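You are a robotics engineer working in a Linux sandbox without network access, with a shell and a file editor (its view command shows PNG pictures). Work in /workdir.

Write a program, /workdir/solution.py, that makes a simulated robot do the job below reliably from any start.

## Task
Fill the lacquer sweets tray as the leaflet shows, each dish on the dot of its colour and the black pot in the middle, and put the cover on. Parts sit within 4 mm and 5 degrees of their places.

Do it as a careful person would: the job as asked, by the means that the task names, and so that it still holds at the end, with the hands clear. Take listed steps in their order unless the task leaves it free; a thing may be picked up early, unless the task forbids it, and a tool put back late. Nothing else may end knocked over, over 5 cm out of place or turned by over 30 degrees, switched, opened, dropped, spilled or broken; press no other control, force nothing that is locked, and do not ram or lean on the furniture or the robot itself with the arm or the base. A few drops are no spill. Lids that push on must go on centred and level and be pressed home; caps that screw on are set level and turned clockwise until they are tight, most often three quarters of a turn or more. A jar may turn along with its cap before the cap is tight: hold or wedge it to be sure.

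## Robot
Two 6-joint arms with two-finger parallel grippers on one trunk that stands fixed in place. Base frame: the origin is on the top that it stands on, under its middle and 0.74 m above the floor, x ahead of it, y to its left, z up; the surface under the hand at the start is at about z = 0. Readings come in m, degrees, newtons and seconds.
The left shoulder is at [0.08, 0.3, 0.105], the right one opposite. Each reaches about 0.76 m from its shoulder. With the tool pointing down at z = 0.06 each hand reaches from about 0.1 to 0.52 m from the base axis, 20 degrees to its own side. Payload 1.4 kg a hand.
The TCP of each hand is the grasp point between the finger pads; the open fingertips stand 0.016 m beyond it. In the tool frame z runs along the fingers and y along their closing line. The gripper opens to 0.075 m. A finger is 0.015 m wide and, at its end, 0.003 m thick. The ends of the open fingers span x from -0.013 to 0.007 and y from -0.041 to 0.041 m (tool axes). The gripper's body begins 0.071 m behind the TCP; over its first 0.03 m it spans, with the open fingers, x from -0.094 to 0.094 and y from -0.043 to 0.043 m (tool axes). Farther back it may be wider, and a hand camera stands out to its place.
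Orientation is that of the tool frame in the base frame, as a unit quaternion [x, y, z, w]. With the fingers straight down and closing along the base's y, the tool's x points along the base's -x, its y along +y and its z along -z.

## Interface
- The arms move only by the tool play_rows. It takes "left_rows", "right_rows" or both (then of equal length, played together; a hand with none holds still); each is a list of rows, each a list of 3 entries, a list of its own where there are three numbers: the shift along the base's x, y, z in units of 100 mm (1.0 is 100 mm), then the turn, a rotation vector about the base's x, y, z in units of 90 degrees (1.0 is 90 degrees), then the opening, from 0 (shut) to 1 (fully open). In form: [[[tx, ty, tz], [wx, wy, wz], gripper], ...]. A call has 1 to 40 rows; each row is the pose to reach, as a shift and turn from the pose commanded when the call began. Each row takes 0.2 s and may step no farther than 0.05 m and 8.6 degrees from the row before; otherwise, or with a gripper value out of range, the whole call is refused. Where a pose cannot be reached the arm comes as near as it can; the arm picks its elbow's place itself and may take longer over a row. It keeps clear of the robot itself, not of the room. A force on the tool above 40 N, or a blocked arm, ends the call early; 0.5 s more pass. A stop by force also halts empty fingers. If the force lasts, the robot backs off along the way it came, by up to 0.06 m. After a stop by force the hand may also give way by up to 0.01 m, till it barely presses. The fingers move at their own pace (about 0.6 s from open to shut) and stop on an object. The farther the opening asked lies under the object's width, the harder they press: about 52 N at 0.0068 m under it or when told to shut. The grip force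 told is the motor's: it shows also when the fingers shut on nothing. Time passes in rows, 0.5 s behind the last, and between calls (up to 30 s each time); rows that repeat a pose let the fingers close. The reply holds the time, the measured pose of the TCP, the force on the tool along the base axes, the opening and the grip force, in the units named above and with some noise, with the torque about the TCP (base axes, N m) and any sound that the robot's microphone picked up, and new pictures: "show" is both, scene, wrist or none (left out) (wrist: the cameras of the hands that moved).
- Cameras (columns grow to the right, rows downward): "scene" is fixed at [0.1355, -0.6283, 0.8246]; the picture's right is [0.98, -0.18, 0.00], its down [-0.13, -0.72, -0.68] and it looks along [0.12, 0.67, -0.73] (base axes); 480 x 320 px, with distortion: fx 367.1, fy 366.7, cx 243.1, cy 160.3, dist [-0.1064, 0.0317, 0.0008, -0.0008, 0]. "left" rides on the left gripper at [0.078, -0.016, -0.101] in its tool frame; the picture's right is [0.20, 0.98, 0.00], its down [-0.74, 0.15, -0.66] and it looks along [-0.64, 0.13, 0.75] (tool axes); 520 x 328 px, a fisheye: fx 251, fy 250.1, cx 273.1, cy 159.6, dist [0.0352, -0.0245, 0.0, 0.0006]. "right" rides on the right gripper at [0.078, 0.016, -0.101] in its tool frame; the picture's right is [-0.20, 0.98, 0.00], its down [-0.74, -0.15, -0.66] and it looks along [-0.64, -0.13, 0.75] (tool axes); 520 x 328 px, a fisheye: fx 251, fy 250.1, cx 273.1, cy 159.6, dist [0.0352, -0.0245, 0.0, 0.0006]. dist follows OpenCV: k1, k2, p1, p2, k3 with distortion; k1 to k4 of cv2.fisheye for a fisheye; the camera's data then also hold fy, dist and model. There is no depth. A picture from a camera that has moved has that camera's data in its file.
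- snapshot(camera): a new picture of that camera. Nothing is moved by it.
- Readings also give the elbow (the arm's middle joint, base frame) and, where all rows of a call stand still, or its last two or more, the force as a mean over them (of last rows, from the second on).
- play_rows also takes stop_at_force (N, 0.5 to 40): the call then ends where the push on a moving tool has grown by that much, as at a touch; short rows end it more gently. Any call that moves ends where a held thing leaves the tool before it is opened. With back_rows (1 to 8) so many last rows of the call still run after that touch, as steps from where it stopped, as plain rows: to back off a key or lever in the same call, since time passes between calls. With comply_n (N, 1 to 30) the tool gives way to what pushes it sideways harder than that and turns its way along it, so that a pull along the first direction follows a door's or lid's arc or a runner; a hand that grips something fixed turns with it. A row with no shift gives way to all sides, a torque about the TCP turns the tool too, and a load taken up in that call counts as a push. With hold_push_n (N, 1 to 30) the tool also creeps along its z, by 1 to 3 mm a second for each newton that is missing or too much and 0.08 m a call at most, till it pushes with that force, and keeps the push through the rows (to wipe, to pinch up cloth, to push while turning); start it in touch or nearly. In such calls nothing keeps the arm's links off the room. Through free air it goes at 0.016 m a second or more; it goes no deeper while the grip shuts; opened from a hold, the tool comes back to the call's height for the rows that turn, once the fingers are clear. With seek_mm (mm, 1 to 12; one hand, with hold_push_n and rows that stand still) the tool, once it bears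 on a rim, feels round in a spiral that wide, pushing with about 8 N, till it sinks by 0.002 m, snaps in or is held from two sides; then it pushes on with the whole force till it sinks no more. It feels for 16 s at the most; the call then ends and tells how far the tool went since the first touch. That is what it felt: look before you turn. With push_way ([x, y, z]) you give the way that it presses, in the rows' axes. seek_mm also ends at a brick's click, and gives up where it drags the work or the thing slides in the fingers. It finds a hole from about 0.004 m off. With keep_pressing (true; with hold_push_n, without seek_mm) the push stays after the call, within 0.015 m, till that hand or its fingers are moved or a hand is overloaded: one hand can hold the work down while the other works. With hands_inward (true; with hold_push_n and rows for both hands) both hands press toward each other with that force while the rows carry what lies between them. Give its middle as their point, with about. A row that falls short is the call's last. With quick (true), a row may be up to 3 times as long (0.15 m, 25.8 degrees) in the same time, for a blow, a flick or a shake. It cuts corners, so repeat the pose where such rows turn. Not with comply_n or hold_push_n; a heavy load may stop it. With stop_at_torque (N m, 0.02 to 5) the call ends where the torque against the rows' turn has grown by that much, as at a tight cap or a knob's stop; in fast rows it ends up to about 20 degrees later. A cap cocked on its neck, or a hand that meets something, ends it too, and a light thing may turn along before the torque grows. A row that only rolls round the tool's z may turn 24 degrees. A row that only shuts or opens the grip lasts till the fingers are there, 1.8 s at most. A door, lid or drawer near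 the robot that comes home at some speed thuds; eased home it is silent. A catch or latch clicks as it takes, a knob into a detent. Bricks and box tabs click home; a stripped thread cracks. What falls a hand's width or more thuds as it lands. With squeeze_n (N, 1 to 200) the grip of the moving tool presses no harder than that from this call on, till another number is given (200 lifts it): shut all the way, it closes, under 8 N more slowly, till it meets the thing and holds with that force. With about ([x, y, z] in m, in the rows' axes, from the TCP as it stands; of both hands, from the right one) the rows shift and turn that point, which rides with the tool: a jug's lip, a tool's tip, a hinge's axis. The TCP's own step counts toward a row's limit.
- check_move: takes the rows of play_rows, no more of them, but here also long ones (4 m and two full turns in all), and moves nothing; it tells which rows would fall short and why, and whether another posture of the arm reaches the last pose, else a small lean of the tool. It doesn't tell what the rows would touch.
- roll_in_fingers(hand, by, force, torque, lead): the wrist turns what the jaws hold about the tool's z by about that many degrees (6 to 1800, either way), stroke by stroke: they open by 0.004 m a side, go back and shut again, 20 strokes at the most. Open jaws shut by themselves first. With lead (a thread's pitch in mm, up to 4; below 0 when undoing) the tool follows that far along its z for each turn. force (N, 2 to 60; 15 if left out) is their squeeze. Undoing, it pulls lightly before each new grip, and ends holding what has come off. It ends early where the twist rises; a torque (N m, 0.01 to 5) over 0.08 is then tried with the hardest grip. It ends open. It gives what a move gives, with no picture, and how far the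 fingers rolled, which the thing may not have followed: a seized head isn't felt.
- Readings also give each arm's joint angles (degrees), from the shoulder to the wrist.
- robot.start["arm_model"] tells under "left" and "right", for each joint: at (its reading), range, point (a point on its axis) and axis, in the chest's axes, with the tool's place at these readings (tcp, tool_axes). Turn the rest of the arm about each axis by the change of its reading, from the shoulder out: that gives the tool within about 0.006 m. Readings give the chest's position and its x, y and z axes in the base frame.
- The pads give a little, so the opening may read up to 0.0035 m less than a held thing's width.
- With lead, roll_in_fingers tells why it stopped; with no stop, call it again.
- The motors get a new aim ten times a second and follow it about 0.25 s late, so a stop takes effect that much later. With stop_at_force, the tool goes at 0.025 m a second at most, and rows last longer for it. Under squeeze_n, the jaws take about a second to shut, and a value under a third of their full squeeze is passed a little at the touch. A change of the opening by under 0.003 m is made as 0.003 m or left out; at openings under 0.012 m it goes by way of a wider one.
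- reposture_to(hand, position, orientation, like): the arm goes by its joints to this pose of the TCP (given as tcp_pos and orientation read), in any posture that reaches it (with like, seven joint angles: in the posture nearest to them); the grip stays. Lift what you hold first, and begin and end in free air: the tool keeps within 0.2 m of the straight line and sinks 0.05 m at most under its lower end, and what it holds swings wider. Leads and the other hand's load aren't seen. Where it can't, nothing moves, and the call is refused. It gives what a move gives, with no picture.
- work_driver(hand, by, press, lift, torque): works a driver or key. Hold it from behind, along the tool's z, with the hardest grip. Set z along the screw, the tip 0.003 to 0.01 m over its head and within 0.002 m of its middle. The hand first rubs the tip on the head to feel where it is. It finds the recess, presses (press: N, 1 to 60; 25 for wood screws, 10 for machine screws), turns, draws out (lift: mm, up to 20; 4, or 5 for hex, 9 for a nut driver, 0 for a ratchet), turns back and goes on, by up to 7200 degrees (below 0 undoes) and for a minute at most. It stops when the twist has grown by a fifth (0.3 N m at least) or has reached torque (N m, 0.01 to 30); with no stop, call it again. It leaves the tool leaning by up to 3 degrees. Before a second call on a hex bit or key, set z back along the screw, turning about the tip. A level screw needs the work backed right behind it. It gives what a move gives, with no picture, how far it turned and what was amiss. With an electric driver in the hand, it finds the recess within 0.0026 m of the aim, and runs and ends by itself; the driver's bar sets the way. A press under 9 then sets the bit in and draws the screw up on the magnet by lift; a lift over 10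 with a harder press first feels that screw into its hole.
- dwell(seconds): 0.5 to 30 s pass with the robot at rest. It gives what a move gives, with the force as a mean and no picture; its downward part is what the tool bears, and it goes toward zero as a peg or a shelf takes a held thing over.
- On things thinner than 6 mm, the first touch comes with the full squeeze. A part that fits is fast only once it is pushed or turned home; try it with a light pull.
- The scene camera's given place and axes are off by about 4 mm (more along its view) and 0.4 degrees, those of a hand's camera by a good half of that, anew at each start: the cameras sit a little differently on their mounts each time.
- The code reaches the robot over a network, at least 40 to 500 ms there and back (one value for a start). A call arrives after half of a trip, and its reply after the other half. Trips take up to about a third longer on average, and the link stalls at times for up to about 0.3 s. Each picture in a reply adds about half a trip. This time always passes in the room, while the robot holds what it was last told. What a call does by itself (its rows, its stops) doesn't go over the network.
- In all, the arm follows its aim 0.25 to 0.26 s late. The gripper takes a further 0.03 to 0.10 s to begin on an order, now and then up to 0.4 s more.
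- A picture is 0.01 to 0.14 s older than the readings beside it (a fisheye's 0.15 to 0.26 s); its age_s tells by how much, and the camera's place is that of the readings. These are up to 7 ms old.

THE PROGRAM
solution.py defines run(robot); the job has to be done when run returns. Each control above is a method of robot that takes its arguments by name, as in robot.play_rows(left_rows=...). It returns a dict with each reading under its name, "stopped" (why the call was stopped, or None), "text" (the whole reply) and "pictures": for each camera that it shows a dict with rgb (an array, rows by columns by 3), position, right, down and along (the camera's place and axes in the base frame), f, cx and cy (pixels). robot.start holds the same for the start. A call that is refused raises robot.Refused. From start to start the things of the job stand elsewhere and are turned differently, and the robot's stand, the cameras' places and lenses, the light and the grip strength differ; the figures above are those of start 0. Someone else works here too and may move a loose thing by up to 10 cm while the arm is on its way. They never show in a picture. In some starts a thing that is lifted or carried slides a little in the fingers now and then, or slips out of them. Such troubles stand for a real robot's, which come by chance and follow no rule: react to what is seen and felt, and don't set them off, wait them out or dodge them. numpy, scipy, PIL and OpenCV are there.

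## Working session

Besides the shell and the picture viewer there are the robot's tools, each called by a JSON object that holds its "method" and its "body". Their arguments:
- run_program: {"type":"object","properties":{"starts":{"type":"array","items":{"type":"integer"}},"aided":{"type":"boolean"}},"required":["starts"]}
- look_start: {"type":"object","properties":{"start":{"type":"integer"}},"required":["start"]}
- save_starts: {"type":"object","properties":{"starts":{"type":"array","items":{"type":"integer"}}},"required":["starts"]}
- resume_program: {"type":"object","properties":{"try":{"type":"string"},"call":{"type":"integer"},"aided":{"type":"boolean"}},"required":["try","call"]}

Start 0 reads:
t: 0.0
left_tcp_pos: [0.3978, 0.2976, 0.1352]
left_orientation: [-0.003, 1.0, -0.002, 0.001]
left_ft_force: [-1.5, -0.2, 0.0]
left_ft_torque: [-0.01, 0.05, 0.02]
left_grip_width: 0.0749
left_grasp_force: 0.2
left_joint angles: [0.2, 24.9, 0.0, 71.7, 83.3, 89.7, 0.5]
left_elbow: [0.1908, 0.299, 0.3439]
right_tcp_pos: [0.3981, -0.2973, 0.1362]
right_orientation: [0.003, 1.0, 0.003, 0.0]
right_ft_force: [-0.2, 0.1, 0.3]
right_ft_torque: [0.01, 0.01, -0.01]
right_grip_width: 0.0749
right_grasp_force: 0.0
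right_joint angles: [0.2, 25.1, 0.0, 71.3, 83.6, 89.7, 0.6]
right_elbow: [0.1922, -0.2988, 0.344]
chest position: [-0.0001, -0.0001, 0.1051]
chest axes: [[1.0, 0.0, 0.0], [0.0, 1.0, 0.0], [0.0, 0.0, 1.0]]
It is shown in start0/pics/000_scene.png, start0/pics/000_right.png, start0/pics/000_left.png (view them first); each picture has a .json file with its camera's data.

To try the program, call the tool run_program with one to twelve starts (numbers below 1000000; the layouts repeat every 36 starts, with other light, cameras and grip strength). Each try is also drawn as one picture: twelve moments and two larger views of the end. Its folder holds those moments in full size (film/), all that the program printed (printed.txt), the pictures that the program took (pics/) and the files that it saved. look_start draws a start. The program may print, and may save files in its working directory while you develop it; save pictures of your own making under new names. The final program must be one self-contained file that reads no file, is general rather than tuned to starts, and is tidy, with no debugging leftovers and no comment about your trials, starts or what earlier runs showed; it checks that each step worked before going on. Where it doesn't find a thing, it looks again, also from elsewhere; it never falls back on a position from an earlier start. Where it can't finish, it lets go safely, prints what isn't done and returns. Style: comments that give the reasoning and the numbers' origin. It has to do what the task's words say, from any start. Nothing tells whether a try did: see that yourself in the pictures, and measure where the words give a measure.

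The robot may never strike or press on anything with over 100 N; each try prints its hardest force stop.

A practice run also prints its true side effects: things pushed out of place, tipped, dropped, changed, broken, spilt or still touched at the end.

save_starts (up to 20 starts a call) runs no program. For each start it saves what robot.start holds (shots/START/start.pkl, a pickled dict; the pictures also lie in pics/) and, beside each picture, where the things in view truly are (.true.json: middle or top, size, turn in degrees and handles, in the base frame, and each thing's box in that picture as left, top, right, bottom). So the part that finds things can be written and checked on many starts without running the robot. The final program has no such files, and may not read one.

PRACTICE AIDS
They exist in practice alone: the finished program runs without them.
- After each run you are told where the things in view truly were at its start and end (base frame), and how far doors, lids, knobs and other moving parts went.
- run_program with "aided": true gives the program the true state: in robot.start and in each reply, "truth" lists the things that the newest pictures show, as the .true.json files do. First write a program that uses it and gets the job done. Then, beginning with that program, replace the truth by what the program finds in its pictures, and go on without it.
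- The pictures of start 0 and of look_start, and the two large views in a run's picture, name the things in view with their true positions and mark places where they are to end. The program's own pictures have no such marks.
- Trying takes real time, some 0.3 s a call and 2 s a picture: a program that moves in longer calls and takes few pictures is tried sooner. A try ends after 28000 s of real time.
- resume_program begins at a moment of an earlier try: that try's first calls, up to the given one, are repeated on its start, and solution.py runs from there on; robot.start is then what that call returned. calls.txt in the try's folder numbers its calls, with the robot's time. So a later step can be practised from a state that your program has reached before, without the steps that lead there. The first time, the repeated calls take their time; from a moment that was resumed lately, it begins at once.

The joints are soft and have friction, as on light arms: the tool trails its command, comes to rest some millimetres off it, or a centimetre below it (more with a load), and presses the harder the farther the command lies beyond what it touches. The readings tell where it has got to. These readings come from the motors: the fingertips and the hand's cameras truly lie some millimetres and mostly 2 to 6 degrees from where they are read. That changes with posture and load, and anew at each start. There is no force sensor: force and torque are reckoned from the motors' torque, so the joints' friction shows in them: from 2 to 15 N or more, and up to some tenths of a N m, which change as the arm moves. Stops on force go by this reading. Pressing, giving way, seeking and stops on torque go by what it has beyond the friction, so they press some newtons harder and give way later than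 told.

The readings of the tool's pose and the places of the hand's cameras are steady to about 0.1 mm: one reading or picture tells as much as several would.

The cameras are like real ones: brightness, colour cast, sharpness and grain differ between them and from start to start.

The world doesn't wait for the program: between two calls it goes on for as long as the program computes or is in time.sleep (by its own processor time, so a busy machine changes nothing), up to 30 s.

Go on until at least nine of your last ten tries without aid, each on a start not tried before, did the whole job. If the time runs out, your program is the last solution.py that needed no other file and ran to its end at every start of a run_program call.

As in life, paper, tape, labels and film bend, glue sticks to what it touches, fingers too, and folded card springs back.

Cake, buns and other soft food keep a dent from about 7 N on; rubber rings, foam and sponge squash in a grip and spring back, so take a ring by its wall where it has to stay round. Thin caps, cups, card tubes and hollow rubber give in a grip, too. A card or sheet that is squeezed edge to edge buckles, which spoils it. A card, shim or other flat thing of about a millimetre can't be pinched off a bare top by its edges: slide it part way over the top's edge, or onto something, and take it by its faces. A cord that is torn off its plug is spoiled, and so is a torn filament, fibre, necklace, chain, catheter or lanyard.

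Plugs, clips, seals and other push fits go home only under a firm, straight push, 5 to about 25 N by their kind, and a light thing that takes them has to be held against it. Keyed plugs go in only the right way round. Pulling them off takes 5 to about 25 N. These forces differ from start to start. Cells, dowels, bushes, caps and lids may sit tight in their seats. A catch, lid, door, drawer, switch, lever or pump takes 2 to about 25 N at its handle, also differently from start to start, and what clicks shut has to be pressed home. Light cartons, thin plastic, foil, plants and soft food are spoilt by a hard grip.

```bash
cd /workdir; ls -laR . | head -50; for f in start0/pics/*.json; do echo $f; cat $f; echo; done; nproc; free -g; python3 -c "import cv2,scipy,numpy;print(cv2.__version__,scipy.__version__,numpy.__version__)"
```

```text
.:
total 16
drwxr-xr-x  4 agent agent 4096 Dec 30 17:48 .
drwxr-xr-x 22 root  root  4096 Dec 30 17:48 ..
drwxr-xr-x  2 agent agent 4096 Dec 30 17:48 pics
drwxr-xr-x  3 agent agent 4096 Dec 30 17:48 start0

./pics:
total 8
drwxr-xr-x 2 agent agent 4096 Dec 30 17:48 .
drwxr-xr-x 4 agent agent 4096 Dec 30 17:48 ..

./start0:
total 12
drwxr-xr-x 3 agent agent 4096 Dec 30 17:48 .
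drwxr-xr-x 4 agent agent 4096 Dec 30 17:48 ..
drwxr-xr-x 2 agent agent 4096 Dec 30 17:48 pics

./start0/pics:
total 740
drwxr-xr-x 2 agent agent   4096 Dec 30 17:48 .
drwxr-xr-x 3 agent agent   4096 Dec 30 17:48 ..
-rw-r--r-- 1 agent agent    267 Jan  1  1970 000_left.json
-rw-r--r-- 1 agent agent 259878 Jan  1  1970 000_left.png
-rw-r--r-- 1 agent agent    272 Jan  1  1970 000_right.json
-rw-r--r-- 1 agent agent 253599 Jan  1  1970 000_right.png
-rw-r--r-- 1 agent agent    277 Jan  1  1970 000_scene.json
-rw-r--r-- 1 agent agent 219493 Jan  1  1970 000_scene.png
start0/pics/000_left.json
{"position": [0.32, 0.281, 0.2361], "right": [-0.2066, 0.9784, -0.005], "down": [0.7377, 0.1591, 0.6561], "along": [0.6427, 0.132, -0.7547], "f": 251.0, "cx": 273.1, "cy": 159.6, "fy": 250.1, "dist": [0.0352, -0.0245, 0.0, 0.0006], "model": "fisheye", "age_s": 0.204}
start0/pics/000_right.json
{"position": [0.3206, -0.2808, 0.237], "right": [0.2086, 0.9779, 0.0057], "down": [0.7374, -0.1612, 0.6559], "along": [0.6424, -0.1326, -0.7549], "f": 251.0, "cx": 273.1, "cy": 159.6, "fy": 250.1, "dist": [0.0352, -0.0245, 0.0, 0.0006], "model": "fisheye", "age_s": 0.151}
start0/pics/000_scene.json
{"position": [0.1355, -0.6283, 0.8246], "right": [0.9832, -0.1825, 0.0], "down": [-0.1335, -0.719, -0.6821], "along": [0.1245, 0.6707, -0.7312], "f": 367.1, "cx": 243.1, "cy": 160.3, "fy": 366.7, "dist": [-0.1064, 0.0317, 0.0008, -0.0008, 0], "model": "radial", "age_s": 0.034}
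2
               total        used        free      shared  buff/cache   available
Mem:               3           0           3           0           0           3
Swap:              0           0           0
4.12.0 1.16.1 2.3.5
```

View /workdir/start0/pics/000_scene.png

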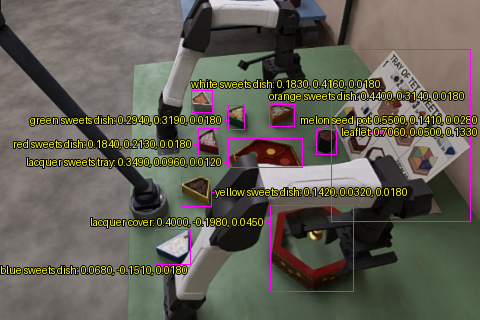

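View /workdir/start0/pics/000_right.png

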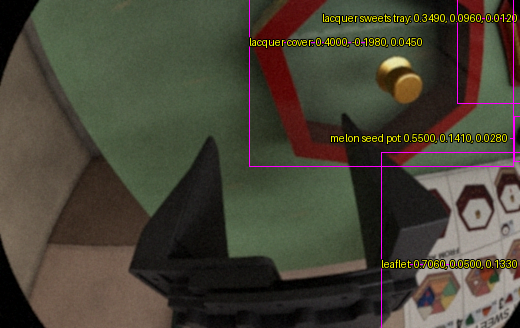

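View /workdir/start0/pics/000_left.png

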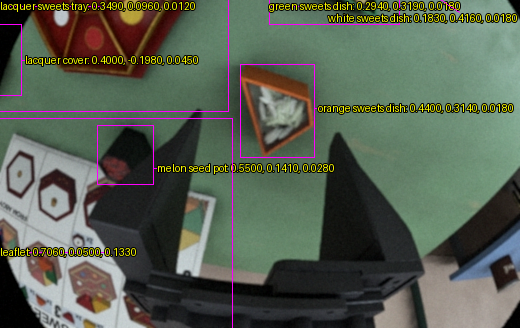

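{"method": "save_starts", "body": {"starts": [0,1,2,3,4,5,6,7,8,9,10,11,12,13,14,15,16,17,18,19]}}

```text
shots/0: start.pkl, pics/000_scene.true.json, pics/000_right.true.json, pics/000_left.true.json
shots/1: start.pkl, pics/000_scene.true.json, pics/000_right.true.json, pics/000_left.true.json
shots/2: start.pkl, pics/000_scene.true.json, pics/000_right.true.json, pics/000_left.true.json
shots/3: start.pkl, pics/000_scene.true.json, pics/000_right.true.json, pics/000_left.true.json
shots/4: start.pkl, pics/000_scene.true.json, pics/000_right.true.json, pics/000_left.true.json
shots/5: start.pkl, pics/000_scene.true.json, pics/000_right.true.json, pics/000_left.true.json
shots/6: start.pkl, pics/000_scene.true.json, pics/000_right.true.json, pics/000_left.true.json
shots/7: start.pkl, pics/000_scene.true.json, pics/000_right.true.json, pics/000_left.true.json
shots/8: start.pkl, pics/000_scene.true.json, pics/000_right.true.json, pics/000_left.true.json
shots/9: start.pkl, pics/000_scene.true.json, pics/000_right.true.json, pics/000_left.true.json
shots/10: start.pkl, pics/000_scene.true.json, pics/000_right.true.json, pics/000_left.true.json
shots/11: start.pkl, pics/000_scene.true.json, pics/000_right.true.json, pics/000_left.true.json
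shots/12: start.pkl, pics/000_scene.true.json, pics/000_right.true.json, pics/000_left.true.json
shots/13: start.pkl, pics/000_scene.true.json, pics/000_right.true.json, pics/000_left.true.json
shots/14: start.pkl, pics/000_scene.true.json, pics/000_right.true.json, pics/000_left.true.json
shots/15: start.pkl, pics/000_scene.true.json, pics/000_right.true.json, pics/000_left.true.json
shots/16: start.pkl, pics/000_scene.true.json, pics/000_right.true.json, pics/000_left.true.json
shots/17: start.pkl, pics/000_scene.true.json, pics/000_right.true.json, pics/000_left.true.json
shots/18: start.pkl, pics/000_scene.true.json, pics/000_right.true.json, pics/000_left.true.json
shots/19: start.pkl, pics/000_scene.true.json, pics/000_right.true.json, pics/000_left.true.json
```

{"method": "look_start", "body": {"start": 1}}

```text
t: 0.0
left_tcp_pos: [0.3976, 0.2971, 0.1346]
left_orientation: [-0.001, 1.0, -0.003, 0.001]
left_ft_force: [-1.2, -0.3, -0.9]
left_ft_torque: [-0.01, -0.02, -0.03]
left_grip_width: 0.075
left_grasp_force: 0.0
left_joint angles: [0.3, 24.9, 0.0, 71.9, 83.1, 89.7, 0.4]
left_elbow: [0.191, 0.2989, 0.3439]
right_tcp_pos: [0.3971, -0.2977, 0.1323]
right_orientation: [0.003, 1.0, 0.002, 0.0]
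right_ft_force: [-0.7, 0.1, -1.7]
right_ft_torque: [0.0, 0.03, -0.04]
right_grip_width: 0.075
right_grasp_force: 0.1
right_joint angles: [0.2, 24.7, 0.0, 72.7, 82.6, 89.8, 0.5]
right_elbow: [0.1901, -0.3001, 0.3451]
chest position: [0.0002, -0.0001, 0.105]
chest axes: [[1.0, 0.0, 0.0], [0.0, 1.0, 0.0], [0.0, 0.0, 1.0]]
pictures: runs/002_start1/pics/000_scene.png, runs/002_start1/pics/000_right.png, runs/002_start1/pics/000_left.png
```

```bash
cd /workdir; ls shots/0 shots/0/pics; cat shots/0/pics/000_scene.true.json; echo; python3 -c "
import pickle,numpy as np
s=pickle.load(open('shots/0/start.pkl','rb'))
def show(d,p=''):
    for k,v in d.items():
        if isinstance(v,dict): print(p,k); show(v,p+'  ')
        elif isinstance(v,np.ndarray) and v.size>50: print(p,k,v.shape,v.dtype)
        else: print(p,k,repr(v))
show(s)
"
```

```text
shots/0:
pics
start.pkl

shots/0/pics:
000_left.json
000_left.png
000_left.true.json
000_right.json
000_right.png
000_right.true.json
000_scene.json
000_scene.png
000_scene.true.json
{"time_s": 0.0, "things": [{"name": "lacquer sweets tray", "centre": [0.349, 0.096, 0.012], "size": [0.238, 0.206, 0.023], "yaw": -87.0, "tilt": 0, "foot_top_z": [0.0, 0.023], "box": [228, 138, 302, 167]}, {"name": "red sweets dish", "centre": [0.184, 0.213, 0.018], "size": [0.094, 0.056, 0.036], "yaw": -88.0, "tilt": 0, "foot_top_z": [0.0, 0.036], "box": [198, 128, 219, 155]}, {"name": "yellow sweets dish", "centre": [0.142, 0.032, 0.018], "size": [0.094, 0.056, 0.036], "yaw": 138.0, "tilt": 0, "foot_top_z": [0.0, 0.036], "box": [181, 177, 211, 206]}, {"name": "green sweets dish", "centre": [0.294, 0.319, 0.018], "size": [0.094, 0.056, 0.036], "yaw": -100.0, "tilt": 0, "foot_top_z": [0.0, 0.036], "box": [228, 105, 244, 129]}, {"name": "orange sweets dish",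 "centre": [0.44, 0.314, 0.018], "size": [0.094, 0.056, 0.036], "yaw": -154.0, "tilt": 0, "foot_top_z": [0.0, 0.036], "box": [269, 104, 294, 126]}, {"name": "blue sweets dish", "centre": [0.068, -0.151, 0.018], "size": [0.094, 0.056, 0.036], "yaw": 24.0, "tilt": 0, "foot_top_z": [0.0, 0.036], "box": [155, 229, 190, 264]}, {"name": "white sweets dish", "centre": [0.183, 0.416, 0.018], "size": [0.094, 0.056, 0.036], "yaw": -77.0, "tilt": 0, "foot_top_z": [0.0, 0.036], "box": [191, 90, 212, 112]}, {"name": "melon seed pot", "centre": [0.55, 0.141, 0.028], "size": [0.058, 0.05, 0.056], "yaw": -99.0, "tilt": 0, "foot_top_z": [0.0, 0.056], "box": [316, 129, 336, 154]}, {"name": "lacquer cover", "centre": [0.4, -0.198, 0.045], "size": [0.227, 0.197, 0.09], "yaw": -112.0, "tilt": 0, "foot_top_z": [0.0, 0.09], "box": [270, 205, 353, 291]}, {"name": "leaflet", "centre": [0.706, 0.05, 0.133], "size": [0.42, 0.193, 0.265], "yaw": -93.0, "tilt": 0, "foot_top_z": [0.0, 0.265], "box": [331, 49, 470, 221]}]}
 stopped None
 text 't: 0.0\nleft_tcp_pos: [0.3978, 0.2976, 0.1352]\nleft_orientation: [-0.003, 1.0, -0.002, 0.001]\nleft_ft_force: [-1.5, -0.2, 0.0]\nleft_ft_torque: [-0.01, 0.05, 0.02]\nleft_grip_width: 0.0749\nleft_grasp_force: 0.2\nleft_joint angles: [0.2, 24.9, 0.0, 71.7, 83.3, 89.7, 0.5]\nleft_elbow: [0.1908, 0.299, 0.3439]\nright_tcp_pos: [0.3981, -0.2973, 0.1362]\nright_orientation: [0.003, 1.0, 0.003, 0.0]\nright_ft_force: [-0.2, 0.1, 0.3]\nright_ft_torque: [0.01, 0.01, -0.01]\nright_grip_width: 0.0749\nright_grasp_force: 0.0\nright_joint angles: [0.2, 25.1, 0.0, 71.3, 83.6, 89.7, 0.6]\nright_elbow: [0.1922, -0.2988, 0.344]\nchest position: [-0.0001, -0.0001, 0.1051]\nchest axes: [[1.0, 0.0, 0.0], [0.0, 1.0, 0.0], [0.0, 0.0, 1.0]]'
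 t 0.0
 left_tcp_pos [0.3978, 0.2976, 0.1352]
 left_orientation [-0.003, 1.0, -0.002, 0.001]
 left_ft_force [-1.5, -0.2, 0.0]
 left_ft_torque [-0.01, 0.05, 0.02]
 left_grip_width 0.0749
 left_grasp_force 0.2
 left_joint angles [0.2, 24.9, 0.0, 71.7, 83.3, 89.7, 0.5]
 left_elbow [0.1908, 0.299, 0.3439]
 right_tcp_pos [0.3981, -0.2973, 0.1362]
 right_orientation [0.003, 1.0, 0.003, 0.0]
 right_ft_force [-0.2, 0.1, 0.3]
 right_ft_torque [0.01, 0.01, -0.01]
 right_grip_width 0.0749
 right_grasp_force 0.0
 right_joint angles [0.2, 25.1, 0.0, 71.3, 83.6, 89.7, 0.6]
 right_elbow [0.1922, -0.2988, 0.344]
 chest position [-0.0001, -0.0001, 0.1051]
 chest axes [[1.0, 0.0, 0.0], [0.0, 1.0, 0.0], [0.0, 0.0, 1.0]]
 pictures
   scene
     position array([ 0.1355, -0.6283,  0.8246])
     right array([ 0.9832, -0.1825,  0.    ])
     down array([-0.1335, -0.719 , -0.6821])
     along array([ 0.1245,  0.6707, -0.7312])
     f 367.1
     cx 243.1
     cy 160.3
     fy 366.7
     dist array([-0.1064,  0.0317,  0.0008, -0.0008,  0.    ])
     model 'radial'
     age_s 0.034
     rgb (320, 480, 3) uint8
   right
     position array([ 0.3206, -0.2808,  0.237 ])
     right array([0.2086, 0.9779, 0.0057])
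     down array([ 0.7374, -0.1612,  0.6559])
     along array([ 0.6424, -0.1326, -0.7549])
     f 251.0
     cx 273.1
     cy 159.6
     fy 250.1
     dist array([ 0.0352, -0.0245,  0.    ,  0.0006])
     model 'fisheye'
     age_s 0.151
     rgb (328, 520, 3) uint8
   left
     position array([0.32  , 0.281 , 0.2361])
     right array([-0.2066,  0.9784, -0.005 ])
     down array([0.7377, 0.1591, 0.6561])
     along array([ 0.6427,  0.132 , -0.7547])
     f 251.0
     cx 273.1
     cy 159.6
     fy 250.1
     dist array([ 0.0352, -0.0245,  0.    ,  0.0006])
     model 'fisheye'
     age_s 0.204
     rgb (328, 520, 3) uint8
 arm_model
   left
     at [0.22, 24.93, 0.0, 71.75, 83.27, 89.74, 0.48]
     range [[-148.0, 173.0], [-88.0, 118.0], [0.0, 0.0], [2.0, 175.0], [-88.0, 88.0], [2.0, 178.0], [-118.0, 118.0]]
     point [[0.06, 0.3, -0.0409], [0.08, 0.2999, 0.0], [0.08, 0.2999, 0.0], [0.1913, 0.2995, 0.2394], [0.4416, 0.2985, 0.2705], [0.4812, 0.2984, 0.1966], [0.4417, 0.2984, 0.1612]]
     axis [[0.0, 0.0, -1.0], [0.0039, 1.0, 0.0], [0.0, 0.0, 0.0], [0.0039, 1.0, 0.0], [0.0039, 1.0, 0.0], [1.0, -0.0039, 0.001], [-0.0009, 0.0045, 1.0]]
     slides [False, False, False, False, False, False, False]
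     tcp [0.3978, 0.2976, 0.0302]
     tool_axes [[-1.0, -0.0045, -0.0009], [-0.0045, 1.0, -0.0045], [0.0009, -0.0045, -1.0]]
   right
     at [0.25, 25.07, 0.0, 71.33, 83.57, 89.65, 0.56]
     range [[-148.0, 173.0], [-88.0, 118.0], [0.0, 0.0], [2.0, 175.0], [-88.0, 88.0], [2.0, 178.0], [-118.0, 118.0]]
     point [[0.06, -0.3, -0.0409], [0.08, -0.2999, 0.0], [0.08, -0.2999, 0.0], [0.1919, -0.2994, 0.2392], [0.442, -0.2983, 0.2715], [0.4816, -0.2982, 0.1975], [0.4421, -0.2982, 0.1622]]
     axis [[0.0, 0.0, 1.0], [-0.0043, 1.0, 0.0], [0.0, 0.0, 0.0], [-0.0043, 1.0, 0.0], [-0.0043, 1.0, 0.0], [-1.0, -0.0043, -0.0006], [0.0006, 0.006, -1.0]]
     slides [False, False, False, False, False, False, False]
     tcp [0.3982, -0.2971, 0.0312]
     tool_axes [[-1.0, 0.0056, -0.0005], [0.0056, 1.0, 0.006], [0.0006, 0.006, -1.0]]
```

```bash
cd /workdir; mkdir -p v; python3 -c "
import cv2,numpy as np
im=cv2.imread('shots/0/pics/000_scene.png');cv2.imwrite('v/a.png',cv2.resize(im,None,fx=3,fy=3,interpolation=cv2.INTER_CUBIC))
ims=[cv2.imread(f'shots/{i}/pics/000_scene.png') for i in range(1,13)]
cv2.imwrite('v/b.png',np.vstack([np.hstack(ims[i*3:i*3+3]) for i in range(4)]))
"
```

```text
(no output)
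```

View /workdir/v/a.png

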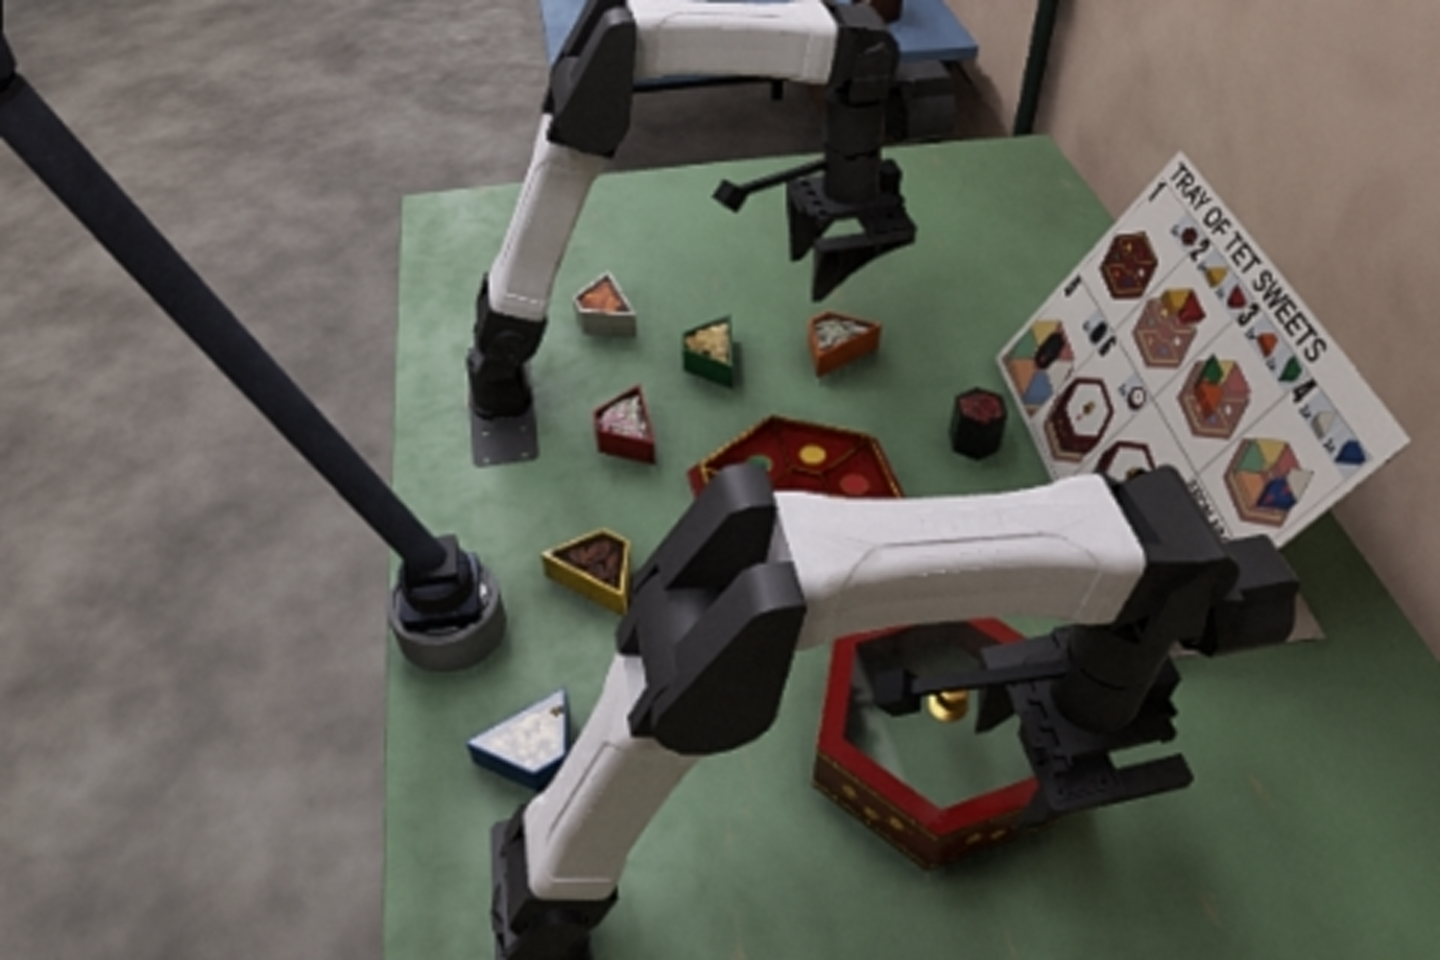

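View /workdir/v/b.png

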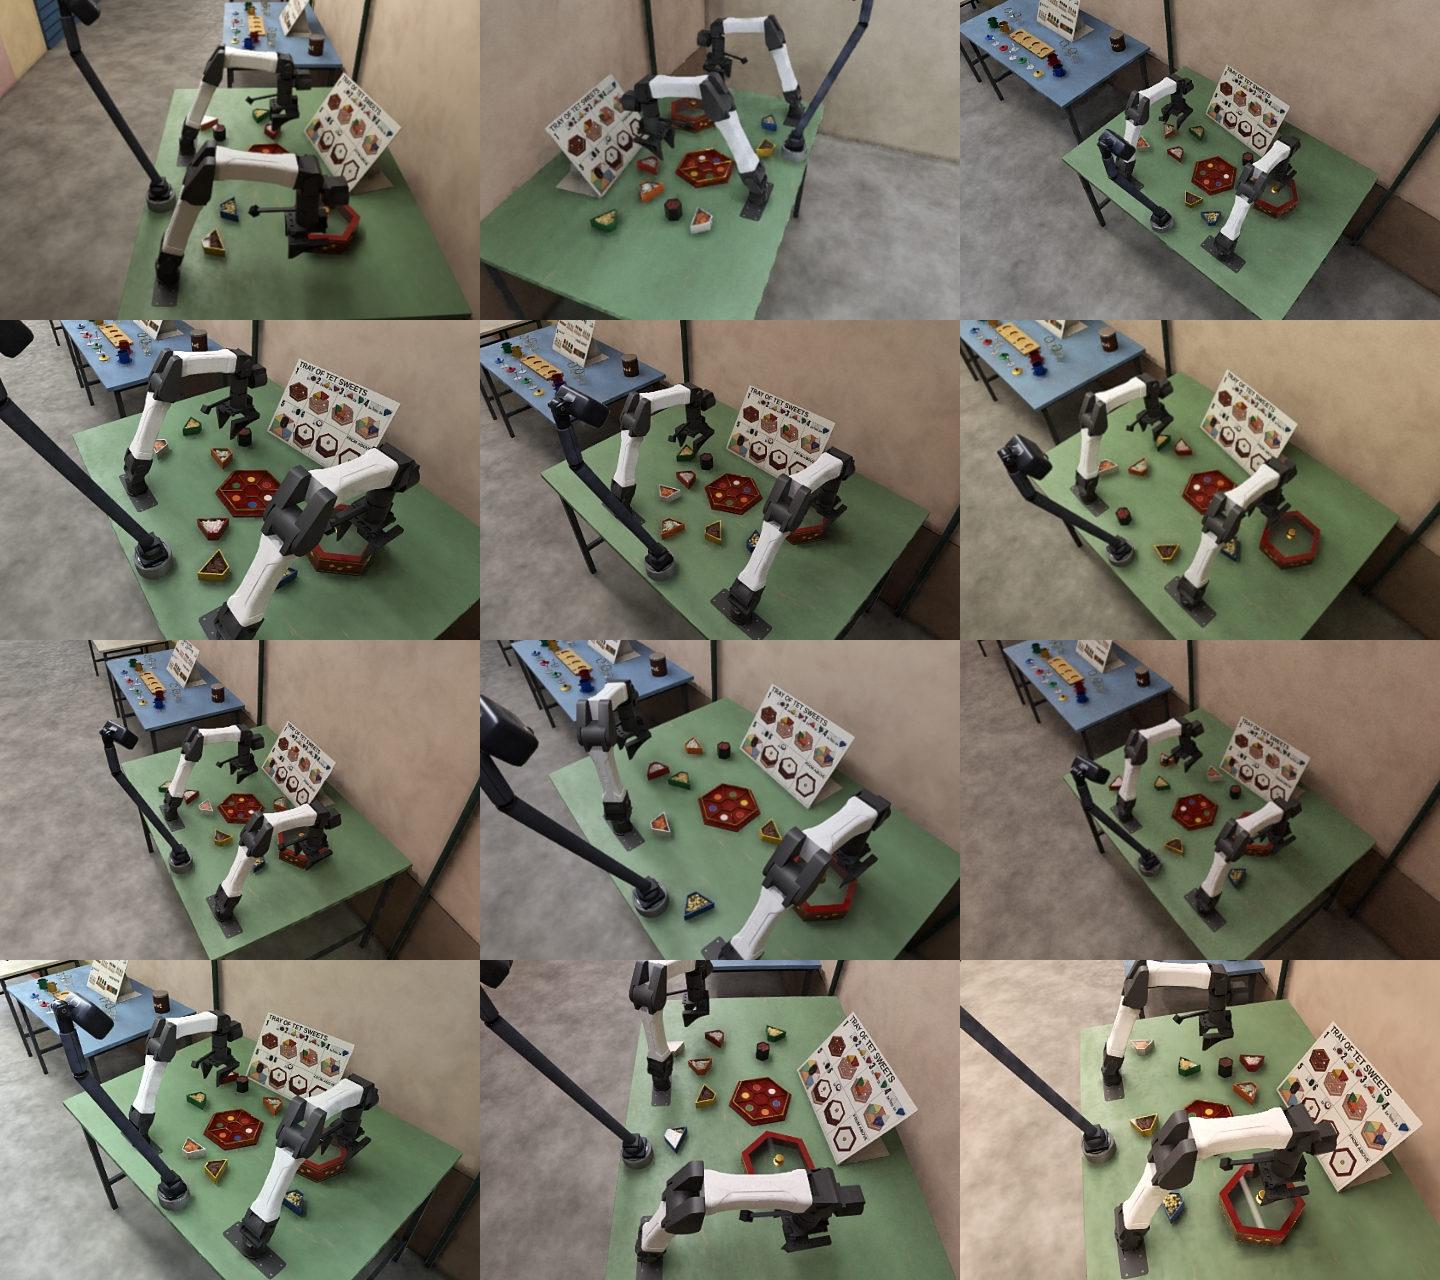

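{"method": "save_starts", "body": {"starts": [20,21,22,23,24,25,26,27,28,29,30,31,32,33,34,35]}}

```text
shots/20: start.pkl, pics/000_scene.true.json, pics/000_right.true.json, pics/000_left.true.json
shots/21: start.pkl, pics/000_scene.true.json, pics/000_right.true.json, pics/000_left.true.json
shots/22: start.pkl, pics/000_scene.true.json, pics/000_right.true.json, pics/000_left.true.json
shots/23: start.pkl, pics/000_scene.true.json, pics/000_right.true.json, pics/000_left.true.json
shots/24: start.pkl, pics/000_scene.true.json, pics/000_right.true.json, pics/000_left.true.json
shots/25: start.pkl, pics/000_scene.true.json, pics/000_right.true.json, pics/000_left.true.json
shots/26: start.pkl, pics/000_scene.true.json, pics/000_right.true.json, pics/000_left.true.json
shots/27: start.pkl, pics/000_scene.true.json, pics/000_right.true.json, pics/000_left.true.json
shots/28: start.pkl, pics/000_scene.true.json, pics/000_right.true.json, pics/000_left.true.json
shots/29: start.pkl, pics/000_scene.true.json, pics/000_right.true.json, pics/000_left.true.json
shots/30: start.pkl, pics/000_scene.true.json, pics/000_right.true.json, pics/000_left.true.json
shots/31: start.pkl, pics/000_scene.true.json, pics/000_right.true.json, pics/000_left.true.json
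shots/32: start.pkl, pics/000_scene.true.json, pics/000_right.true.json, pics/000_left.true.json
shots/33: start.pkl, pics/000_scene.true.json, pics/000_right.true.json, pics/000_left.true.json
shots/34: start.pkl, pics/000_scene.true.json, pics/000_right.true.json, pics/000_left.true.json
shots/35: start.pkl, pics/000_scene.true.json, pics/000_right.true.json, pics/000_left.true.json
```

```bash
cd /workdir; cat > truthlib.py <<'E'
import json,glob
def truth(i):
    d={}
    for f in glob.glob(f'/workdir/shots/{i}/pics/*.true.json'):
        for t in json.load(open(f))['things']:
            d[t['name']]=t
    return d
E
python3 -c "
from truthlib import *
import pickle
for i in range(36):
    d=truth(i)
    s=pickle.load(open(f'shots/{i}/start.pkl','rb'))
    print(i,s['pictures']['scene']['position'],s['pictures']['scene']['f'],s['left_tcp_pos'],s['right_tcp_pos'],s['chest position'])
    print('   ',' | '.join(f\"{k.split()[0] if 'lacquer' not in k else k.split()[-1]} {v['centre'][0]:.2f} {v['centre'][1]:.2f} {v['yaw']:.0f}\" for k,v in sorted(d.items())))
    print('   ',set((tuple(v['size']),tuple(v['foot_top_z'])) for v in d.values()) if i<4 else '')
"
```

```text
0 [ 0.1355 -0.6283  0.8246] 367.1 [0.3978, 0.2976, 0.1352] [0.3981, -0.2973, 0.1362] [-0.0001, -0.0001, 0.1051]
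    blue 0.07 -0.15 24 | green 0.29 0.32 -100 | cover 0.40 -0.20 -112 | tray 0.35 0.10 -87 | leaflet 0.71 0.05 -93 | melon 0.55 0.14 -99 | orange 0.44 0.31 -154 | red 0.18 0.21 -88 | white 0.18 0.42 -77 | yellow 0.14 0.03 138
    {((0.058, 0.05, 0.056), (0.0, 0.056)), ((0.42, 0.193, 0.265), (0.0, 0.265)), ((0.238, 0.206, 0.023), (0.0, 0.023)), ((0.094, 0.056, 0.036), (0.0, 0.036)), ((0.227, 0.197, 0.09), (0.0, 0.09))}
1 [ 0.2615 -0.9738  0.9392] 390.1 [0.3976, 0.2971, 0.1346] [0.3971, -0.2977, 0.1323] [0.0002, -0.0001, 0.105]
    blue 0.23 -0.06 -83 | green 0.36 0.55 -132 | cover 0.53 -0.13 -5 | tray 0.38 0.23 -176 | leaflet 0.69 0.25 -77 | melon 0.19 0.39 -72 | orange 0.13 0.49 -142 | red 0.41 0.42 -116 | yellow 0.18 -0.20 -72
    {((0.058, 0.05, 0.056), (0.0, 0.056)), ((0.42, 0.193, 0.265), (0.0, 0.265)), ((0.238, 0.206, 0.023), (0.0, 0.023)), ((0.094, 0.056, 0.036), (0.0, 0.036)), ((0.227, 0.197, 0.09), (0.0, 0.09))}
2 [-0.1707  1.2623  0.9243] 390.1 [0.4001, 0.2974, 0.1191] [0.3971, -0.2977, 0.1312] [0.0001, 0.0002, 0.105]
    blue 0.15 -0.16 118 | green 0.47 0.59 -123 | cover 0.48 -0.10 -124 | tray 0.29 0.21 -84 | leaflet 0.68 0.29 -86 | melon 0.29 0.47 85 | orange 0.43 0.41 67 | red 0.49 0.28 -8 | white 0.19 0.48 -81 | yellow 0.10 0.03 -96
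    {((0.058, 0.05, 0.056), (0.0, 0.056)), ((0.42, 0.193, 0.265), (0.0, 0.265)), ((0.238, 0.206, 0.023), (0.0, 0.023)), ((0.094, 0.056, 0.036), (0.0, 0.036)), ((0.227, 0.197, 0.09), (0.0, 0.09))}
3 [-0.5241 -0.6696  1.551 ] 390.1 [0.3999, 0.2973, 0.1166] [0.399, -0.2974, 0.131] [-0.0001, 0.0001, 0.105]
    blue 0.15 -0.16 -47 | green 0.51 0.21 82 | cover 0.43 -0.31 -80 | tray 0.35 -0.02 -91 | leaflet 0.71 0.06 -97 | melon 0.52 -0.09 104 | orange 0.42 0.34 48 | red 0.33 0.20 89 | white 0.25 0.38 -107 | yellow 0.17 -0.03 -78
    {((0.058, 0.05, 0.056), (0.0, 0.056)), ((0.42, 0.193, 0.265), (0.0, 0.265)), ((0.238, 0.206, 0.023), (0.0, 0.023)), ((0.094, 0.056, 0.036), (0.0, 0.036)), ((0.227, 0.197, 0.09), (0.0, 0.09))}
4 [-0.0905 -0.58    0.8133] 354.0 [0.4, 0.2973, 0.1142] [0.3986, -0.2978, 0.131] [-0.0001, -0.0, 0.1051]
    blue 0.25 -0.21 -59 | green 0.37 0.50 44 | cover 0.46 -0.21 -100 | tray 0.37 0.09 -91 | leaflet 0.74 0.15 -81 | melon 0.49 0.33 70 | orange 0.38 0.28 88 | red 0.18 0.01 -30 | white 0.20 0.45 87 | yellow 0.13 -0.12 24
    
5 [-0.3973 -0.6673  1.0834] 390.1 [0.3964, 0.298, 0.1228] [0.3995, -0.2974, 0.131] [-0.0, 0.0001, 0.105]
    blue 0.28 -0.17 -109 | green 0.45 0.37 20 | cover 0.49 -0.21 -94 | tray 0.42 0.07 -1 | leaflet 0.71 0.08 -89 | melon 0.47 0.27 63 | orange 0.13 0.10 168 | red 0.35 0.25 82 | white 0.23 0.24 -66 | yellow 0.22 -0.03 -135
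    
6 [-0.2322 -0.6759  1.3015] 390.1 [0.3962, 0.2971, 0.1323] [0.3989, -0.2974, 0.1311] [-0.0002, -0.0, 0.105]
    blue 0.29 -0.26 -141 | green 0.46 0.32 -171 | cover 0.47 -0.40 86 | tray 0.43 -0.03 88 | leaflet 0.73 0.04 -98 | melon 0.10 0.11 -161 | orange 0.30 0.26 -1 | red 0.50 0.22 -102 | white 0.20 0.37 162 | yellow 0.12 -0.12 -41
    
7 [-0.2395 -1.0612  1.2942] 390.1 [0.3988, 0.2977, 0.1257] [0.3977, -0.2977, 0.1314] [-0.0001, -0.0, 0.105]
    blue 0.29 -0.14 75 | green 0.12 0.50 147 | cover 0.50 -0.15 -176 | tray 0.38 0.20 -89 | leaflet 0.72 0.23 -91 | melon 0.54 0.45 -160 | orange 0.56 0.13 -115 | red 0.18 0.39 -155 | white 0.22 0.26 -99 | yellow 0.20 0.04 -56
    
8 [-0.1028 -0.462   0.9121] 333.0 [0.207, 0.5164, 0.1318] [0.3991, -0.2977, 0.1311] [-0.0001, 0.0002, 0.105]
    blue 0.09 -0.09 168 | green 0.35 0.35 122 | cover 0.41 -0.27 84 | tray 0.41 0.15 -175 | melon 0.57 0.38 7 | orange 0.49 0.49 -102 | red 0.30 0.47 171 | white 0.16 0.21 -110 | yellow 0.43 -0.04 -114
    
9 [-0.3652 -0.8239  1.4906] 390.1 [0.397, 0.2973, 0.1368] [0.3973, -0.298, 0.1297] [-0.0001, 0.0001, 0.1049]
    blue 0.25 -0.27 -159 | green 0.30 0.35 -87 | cover 0.46 -0.17 16 | tray 0.34 0.12 97 | leaflet 0.74 0.07 -85 | melon 0.56 0.07 79 | orange 0.42 0.48 -70 | red 0.14 0.49 24 | white 0.55 0.24 -90 | yellow 0.15 0.01 115
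    
10 [-0.3605 -0.719   0.9912] 390.1 [0.3993, 0.2976, 0.1204] [0.3994, -0.2976, 0.1308] [-0.0001, -0.0, 0.1051]
    blue 0.26 -0.27 93 | green 0.36 0.34 96 | cover 0.46 -0.19 -77 | tray 0.36 0.12 -88 | leaflet 0.74 0.14 -85 | melon 0.55 0.28 -4 | orange 0.56 0.10 76 | red 0.56 0.39 165 | white 0.16 0.12 -85 | yellow 0.16 -0.00 -155
    
11 [ 0.2514 -0.5022  0.9037] 316.1 [0.1578, 0.5394, 0.1295] [0.3985, -0.2978, 0.1309] [-0.0, -0.0, 0.1051]
    blue 0.12 0.05 -113 | green 0.52 0.54 -31 | cover 0.44 -0.08 -79 | tray 0.42 0.20 8 | melon 0.46 0.43 -155 | orange 0.21 0.37 4 | red 0.28 0.54 132 | white 0.10 0.47 -1 | yellow 0.23 0.21 69
    
12 [ 0.1841 -0.6384  0.8924] 344.5 [0.3995, 0.2971, 0.1213] [0.399, -0.2976, 0.1309] [0.0001, -0.0, 0.1051]
    blue 0.19 -0.23 104 | green 0.33 0.28 -45 | cover 0.42 -0.30 -82 | tray 0.34 0.01 -87 | leaflet 0.73 -0.09 -86 | melon 0.47 0.24 -112 | orange 0.52 0.12 118 | red 0.57 0.24 -18 | white 0.19 0.43 -12 | yellow 0.15 0.04 2
    
13 [ 0.0089 -1.1992  1.4633] 390.1 [0.3983, 0.2972, 0.1314] [0.3984, -0.2983, 0.1308] [-0.0001, -0.0001, 0.1049]
    blue 0.20 -0.50 141 | green 0.35 0.30 -131 | cover 0.42 -0.44 -179 | tray 0.36 -0.10 -90 | leaflet 0.73 -0.09 -80 | melon 0.33 0.10 -141 | orange 0.17 -0.06 -53 | red 0.13 0.09 -91 | white 0.22 0.26 -35 | yellow 0.35 -0.29 174
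    
14 [-0.2111  0.3972  0.9315] 366.9 [0.3981, 0.297, 0.1358] [0.3975, -0.2972, 0.1312] [-0.0002, -0.0002, 0.1049]
    blue 0.30 -0.38 -57 | green 0.40 0.44 106 | cover 0.60 -0.27 172 | tray 0.44 0.02 2 | leaflet 0.72 0.10 -75 | melon 0.42 0.20 -68 | orange 0.51 0.36 73 | red 0.12 0.06 -105 | white 0.27 0.36 109 | yellow 0.23 0.02 -56
    
15 [-0.1385  0.3244  1.0406] 298.1 [0.3994, 0.2977, 0.1168] [0.399, -0.2974, 0.131] [0.0, -0.0001, 0.105]
    blue 0.20 -0.48 -147 | green 0.57 0.08 102 | cover 0.47 -0.52 114 | tray 0.36 -0.17 -90 | leaflet 0.73 -0.21 -91 | melon 0.53 -0.10 126 | orange 0.15 -0.08 114 | red 0.36 0.10 -102 | white 0.09 0.11 -6 | yellow 0.21 -0.37 -163
    
16 [-0.4888 -0.6466  1.0565] 390.1 [0.3997, 0.2977, 0.1146] [0.399, -0.2974, 0.1311] [-0.0001, -0.0001, 0.1049]
    blue 0.17 -0.31 163 | green 0.41 0.40 96 | cover 0.45 -0.29 -75 | tray 0.39 -0.01 -83 | leaflet 0.72 0.09 -98 | melon 0.17 0.31 -165 | orange 0.17 0.05 110 | red 0.47 0.27 105 | white 0.29 0.22 63 | yellow 0.16 -0.14 83
    
17 [-0.1601  0.4862  0.904 ] 347.8 [0.3981, 0.2974, 0.1347] [0.3998, -0.2977, 0.1307] [-0.0, 0.0001, 0.1051]
    blue 0.22 -0.41 173 | green 0.30 0.37 -170 | cover 0.46 -0.33 -92 | tray 0.43 0.03 71 | leaflet 0.69 -0.10 -93 | melon 0.52 0.29 -43 | orange 0.18 0.02 95 | red 0.17 -0.11 91 | white 0.20 0.17 -163 | yellow 0.23 -0.26 -17
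    
18 [-0.0925 -0.8852  1.1779] 390.1 [0.3985, 0.2975, 0.1323] [0.3974, -0.2977, 0.1311] [-0.0, -0.0001, 0.1049]
    blue 0.20 -0.31 166 | green 0.38 0.36 -56 | cover 0.53 -0.27 -126 | tray 0.33 0.09 -94 | leaflet 0.72 0.15 -84 | melon 0.51 0.10 70 | red 0.25 0.28 1 | white 0.28 0.40 106 | yellow 0.30 -0.16 -41
    
19 [-0.1143  0.3027  0.9109] 285.3 [0.4, 0.2975, 0.1176] [0.398, -0.2974, 0.1311] [-0.0002, -0.0002, 0.1049]
    blue 0.26 -0.41 -19 | green 0.45 0.18 25 | cover 0.45 -0.36 -90 | tray 0.40 -0.07 114 | leaflet 0.73 -0.20 -86 | melon 0.62 0.12 -113 | orange 0.33 0.19 99 | red 0.19 0.02 101 | white 0.21 0.22 56 | yellow 0.18 -0.19 126
    
20 [0.2664 0.4733 0.9687] 334.0 [0.3989, 0.2977, 0.1256] [0.3984, -0.2977, 0.1311] [0.0, -0.0001, 0.105]
    blue 0.27 -0.56 146 | green 0.35 0.11 166 | cover 0.46 -0.52 -95 | tray 0.46 -0.23 178 | leaflet 0.74 -0.17 -98 | melon 0.52 0.11 151 | orange 0.44 -0.02 141 | red 0.25 -0.28 -9 | white 0.12 0.11 96 | yellow 0.25 -0.10 -23
    
21 [ 0.1835 -0.6434  1.065 ] 304.8 [0.3997, 0.2975, 0.1204] [0.398, -0.2974, 0.1311] [-0.0002, 0.0, 0.1051]
    blue 0.18 -0.35 -178 | green 0.46 0.43 132 | cover 0.43 -0.40 112 | tray 0.36 0.00 -90 | leaflet 0.70 0.07 -83 | melon 0.28 0.22 133 | orange 0.41 0.24 -90 | red 0.27 0.35 131 | white 0.07 0.11 85 | yellow 0.23 -0.22 -9
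    
22 [-0.0281 -0.7751  1.2609] 390.1 [0.3972, 0.2972, 0.1329] [0.3985, -0.2976, 0.1312] [-0.0001, -0.0, 0.1049]
    blue 0.28 -0.39 -36 | green 0.40 0.38 100 | cover 0.46 -0.30 -94 | tray 0.30 -0.02 179 | leaflet 0.68 0.07 -82 | melon 0.27 0.35 139 | orange 0.44 0.23 164 | red 0.29 0.22 -48 | white 0.08 0.11 -78 | yellow 0.25 -0.26 -43
    
23 [-0.1273  0.8773  0.6961] 366.5 [0.3982, 0.2975, 0.1318] [0.3977, -0.2974, 0.131] [-0.0, 0.0001, 0.105]
    blue 0.20 -0.15 111 | green 0.36 0.41 -48 | cover 0.39 -0.29 71 | tray 0.37 0.10 -89 | leaflet 0.74 0.14 -92 | melon 0.55 0.07 49 | orange 0.52 0.31 14 | red 0.14 0.14 -123 | white 0.09 0.47 12 | yellow 0.16 -0.00 56
    
24 [-0.4594 -1.3997  1.0811] 390.1 [0.3988, 0.2973, 0.1339] [0.3994, -0.2974, 0.1307] [-0.0001, 0.0, 0.1051]
    blue 0.24 -0.49 91 | green 0.48 0.34 143 | cover 0.48 -0.41 -83 | tray 0.37 -0.12 -90 | leaflet 0.74 -0.10 -94 | melon 0.56 -0.12 -33 | orange 0.27 0.08 81 | red 0.58 0.21 114 | white 0.15 0.10 105 | yellow 0.26 -0.38 29
    
25 [-0.2614 -1.2122  0.402 ] 390.1 [0.3993, 0.2975, 0.1095] [0.3997, -0.2976, 0.1309] [0.0, -0.0001, 0.1051]
    blue 0.15 -0.45 121 | green 0.39 0.23 14 | cover 0.49 -0.34 -88 | tray 0.28 -0.07 -1 | leaflet 0.74 -0.02 -91 | melon 0.46 0.06 -91 | orange 0.21 0.16 -124 | red 0.53 0.28 43 | white 0.26 0.41 114 | yellow 0.25 -0.28 131
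    
26 [0.0364 1.5596 1.0139] 390.1 [0.3989, 0.2974, 0.1319] [0.3987, -0.2972, 0.1312] [0.0, 0.0001, 0.1051]
    green 0.13 0.46 -67 | cover 0.51 -0.20 87 | tray 0.35 0.19 -90 | leaflet 0.73 0.20 -95 | melon 0.53 0.20 44 | orange 0.33 0.43 -68 | red 0.15 0.14 94 | white 0.50 0.43 -141 | yellow 0.30 -0.01 52
    
27 [-0.1996  0.3573  0.7852] 308.1 [0.3981, 0.2976, 0.1241] [0.3994, -0.2977, 0.1188] [-0.0, 0.0002, 0.1052]
    blue 0.19 -0.52 -103 | green 0.04 0.13 -65 | cover 0.49 -0.40 -84 | tray 0.33 -0.13 -2 | leaflet 0.72 -0.02 -76 | melon 0.52 -0.03 21 | orange 0.33 0.08 -49 | red 0.16 0.06 97 | white 0.34 0.22 -70 | yellow 0.23 -0.31 -179
    
28 [0.0021 0.1377 1.4527] 390.1 [0.3997, 0.2976, 0.1181] [0.3986, -0.2978, 0.131] [-0.0, -0.0, 0.1049]
    blue 0.17 -0.30 141 | green 0.39 0.34 70 | cover 0.42 -0.31 -88 | tray 0.44 -0.03 177 | leaflet 0.74 -0.02 -89 | melon 0.48 0.14 129 | orange 0.56 0.26 -12 | red 0.27 0.28 -41 | white 0.36 0.46 -176 | yellow 0.24 0.11 -114
    
29 [-1.0997  1.118   1.487 ] 390.1 [0.3965, 0.2973, 0.1317] [0.3997, -0.2979, 0.1307] [0.0001, 0.0001, 0.1049]
    blue 0.24 -0.33 34 | green 0.15 0.16 -117 | cover 0.52 -0.49 -175 | tray 0.36 -0.11 -91 | leaflet 0.72 -0.06 -82 | melon 0.27 0.24 98 | orange 0.53 -0.18 80 | red 0.15 -0.02 -165 | white 0.42 0.20 -135 | yellow 0.16 -0.15 69
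    
30 [-0.0169 -0.5828  0.9579] 308.7 [0.3988, 0.2969, 0.1323] [0.3973, -0.2978, 0.1312] [-0.0001, -0.0, 0.105]
    blue 0.21 -0.40 -17 | green 0.54 0.18 121 | cover 0.44 -0.35 109 | tray 0.36 -0.00 -89 | leaflet 0.72 -0.14 -89 | melon 0.54 -0.03 -173 | orange 0.36 0.32 -22 | red 0.35 0.19 -42 | white 0.23 0.21 -111 | yellow 0.17 -0.17 -158
    
31 [-0.0099 -0.3534  1.0814] 317.1 [0.3996, 0.2977, 0.1231] [0.3995, -0.2975, 0.1309] [-0.0001, -0.0, 0.105]
    blue 0.22 -0.53 106 | green 0.36 0.35 104 | cover 0.48 -0.39 -81 | tray 0.23 -0.08 161 | leaflet 0.73 -0.10 -89 | melon 0.59 0.18 156 | orange 0.53 -0.05 -110 | red 0.38 0.16 -48 | white 0.19 0.15 -36 | yellow 0.28 -0.38 -138
    
32 [ 0.0154 -0.8667  1.1301] 390.1 [0.3974, 0.2975, 0.1323] [0.3994, -0.2973, 0.1312] [0.0001, 0.0, 0.1049]
    blue 0.21 -0.39 -33 | green 0.52 0.24 1 | cover 0.46 -0.28 106 | tray 0.20 -0.02 90 | leaflet 0.71 0.01 -87 | melon 0.38 0.12 -52 | orange 0.24 0.25 84 | red 0.49 0.02 -96 | white 0.38 0.25 38 | yellow 0.23 -0.21 -39
    
33 [0.0897 0.8228 1.0991] 390.1 [0.399, 0.2977, 0.1327] [0.3976, -0.2978, 0.1317] [0.0, 0.0001, 0.105]
    blue 0.26 -0.42 -151 | green 0.45 0.24 -11 | cover 0.46 -0.27 -99 | tray 0.41 -0.01 -174 | leaflet 0.74 0.07 -97 | melon 0.48 0.35 7 | orange 0.29 0.20 -94 | red 0.17 0.20 54 | white 0.17 -0.01 -41 | yellow 0.20 -0.20 3
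    
34 [0.0166 0.9906 1.0671] 390.1 [0.3981, 0.2975, 0.1315] [0.3986, -0.2978, 0.1307] [-0.0001, 0.0002, 0.105]
    blue 0.22 -0.32 152 | green 0.38 0.20 79 | cover 0.49 -0.28 -96 | tray 0.45 -0.01 -14 | leaflet 0.72 -0.02 -91 | melon 0.62 0.27 176 | orange 0.26 0.22 -155 | red 0.23 0.44 -55 | white 0.51 0.23 -36 | yellow 0.26 -0.13 87
    
35 [-0.2492 -0.5788  0.8338] 380.3 [0.3971, 0.2974, 0.1315] [0.3999, -0.2976, 0.1307] [-0.0001, -0.0002, 0.1049]
    blue 0.29 -0.42 -145 | green 0.26 0.35 143 | cover 0.47 -0.36 98 | tray 0.46 -0.04 -90 | leaflet 0.72 0.09 -96 | melon 0.48 0.17 -171 | orange 0.32 0.14 4 | red 0.40 0.32 67 | white 0.17 0.09 -66 | yellow 0.27 -0.24 105
    
```

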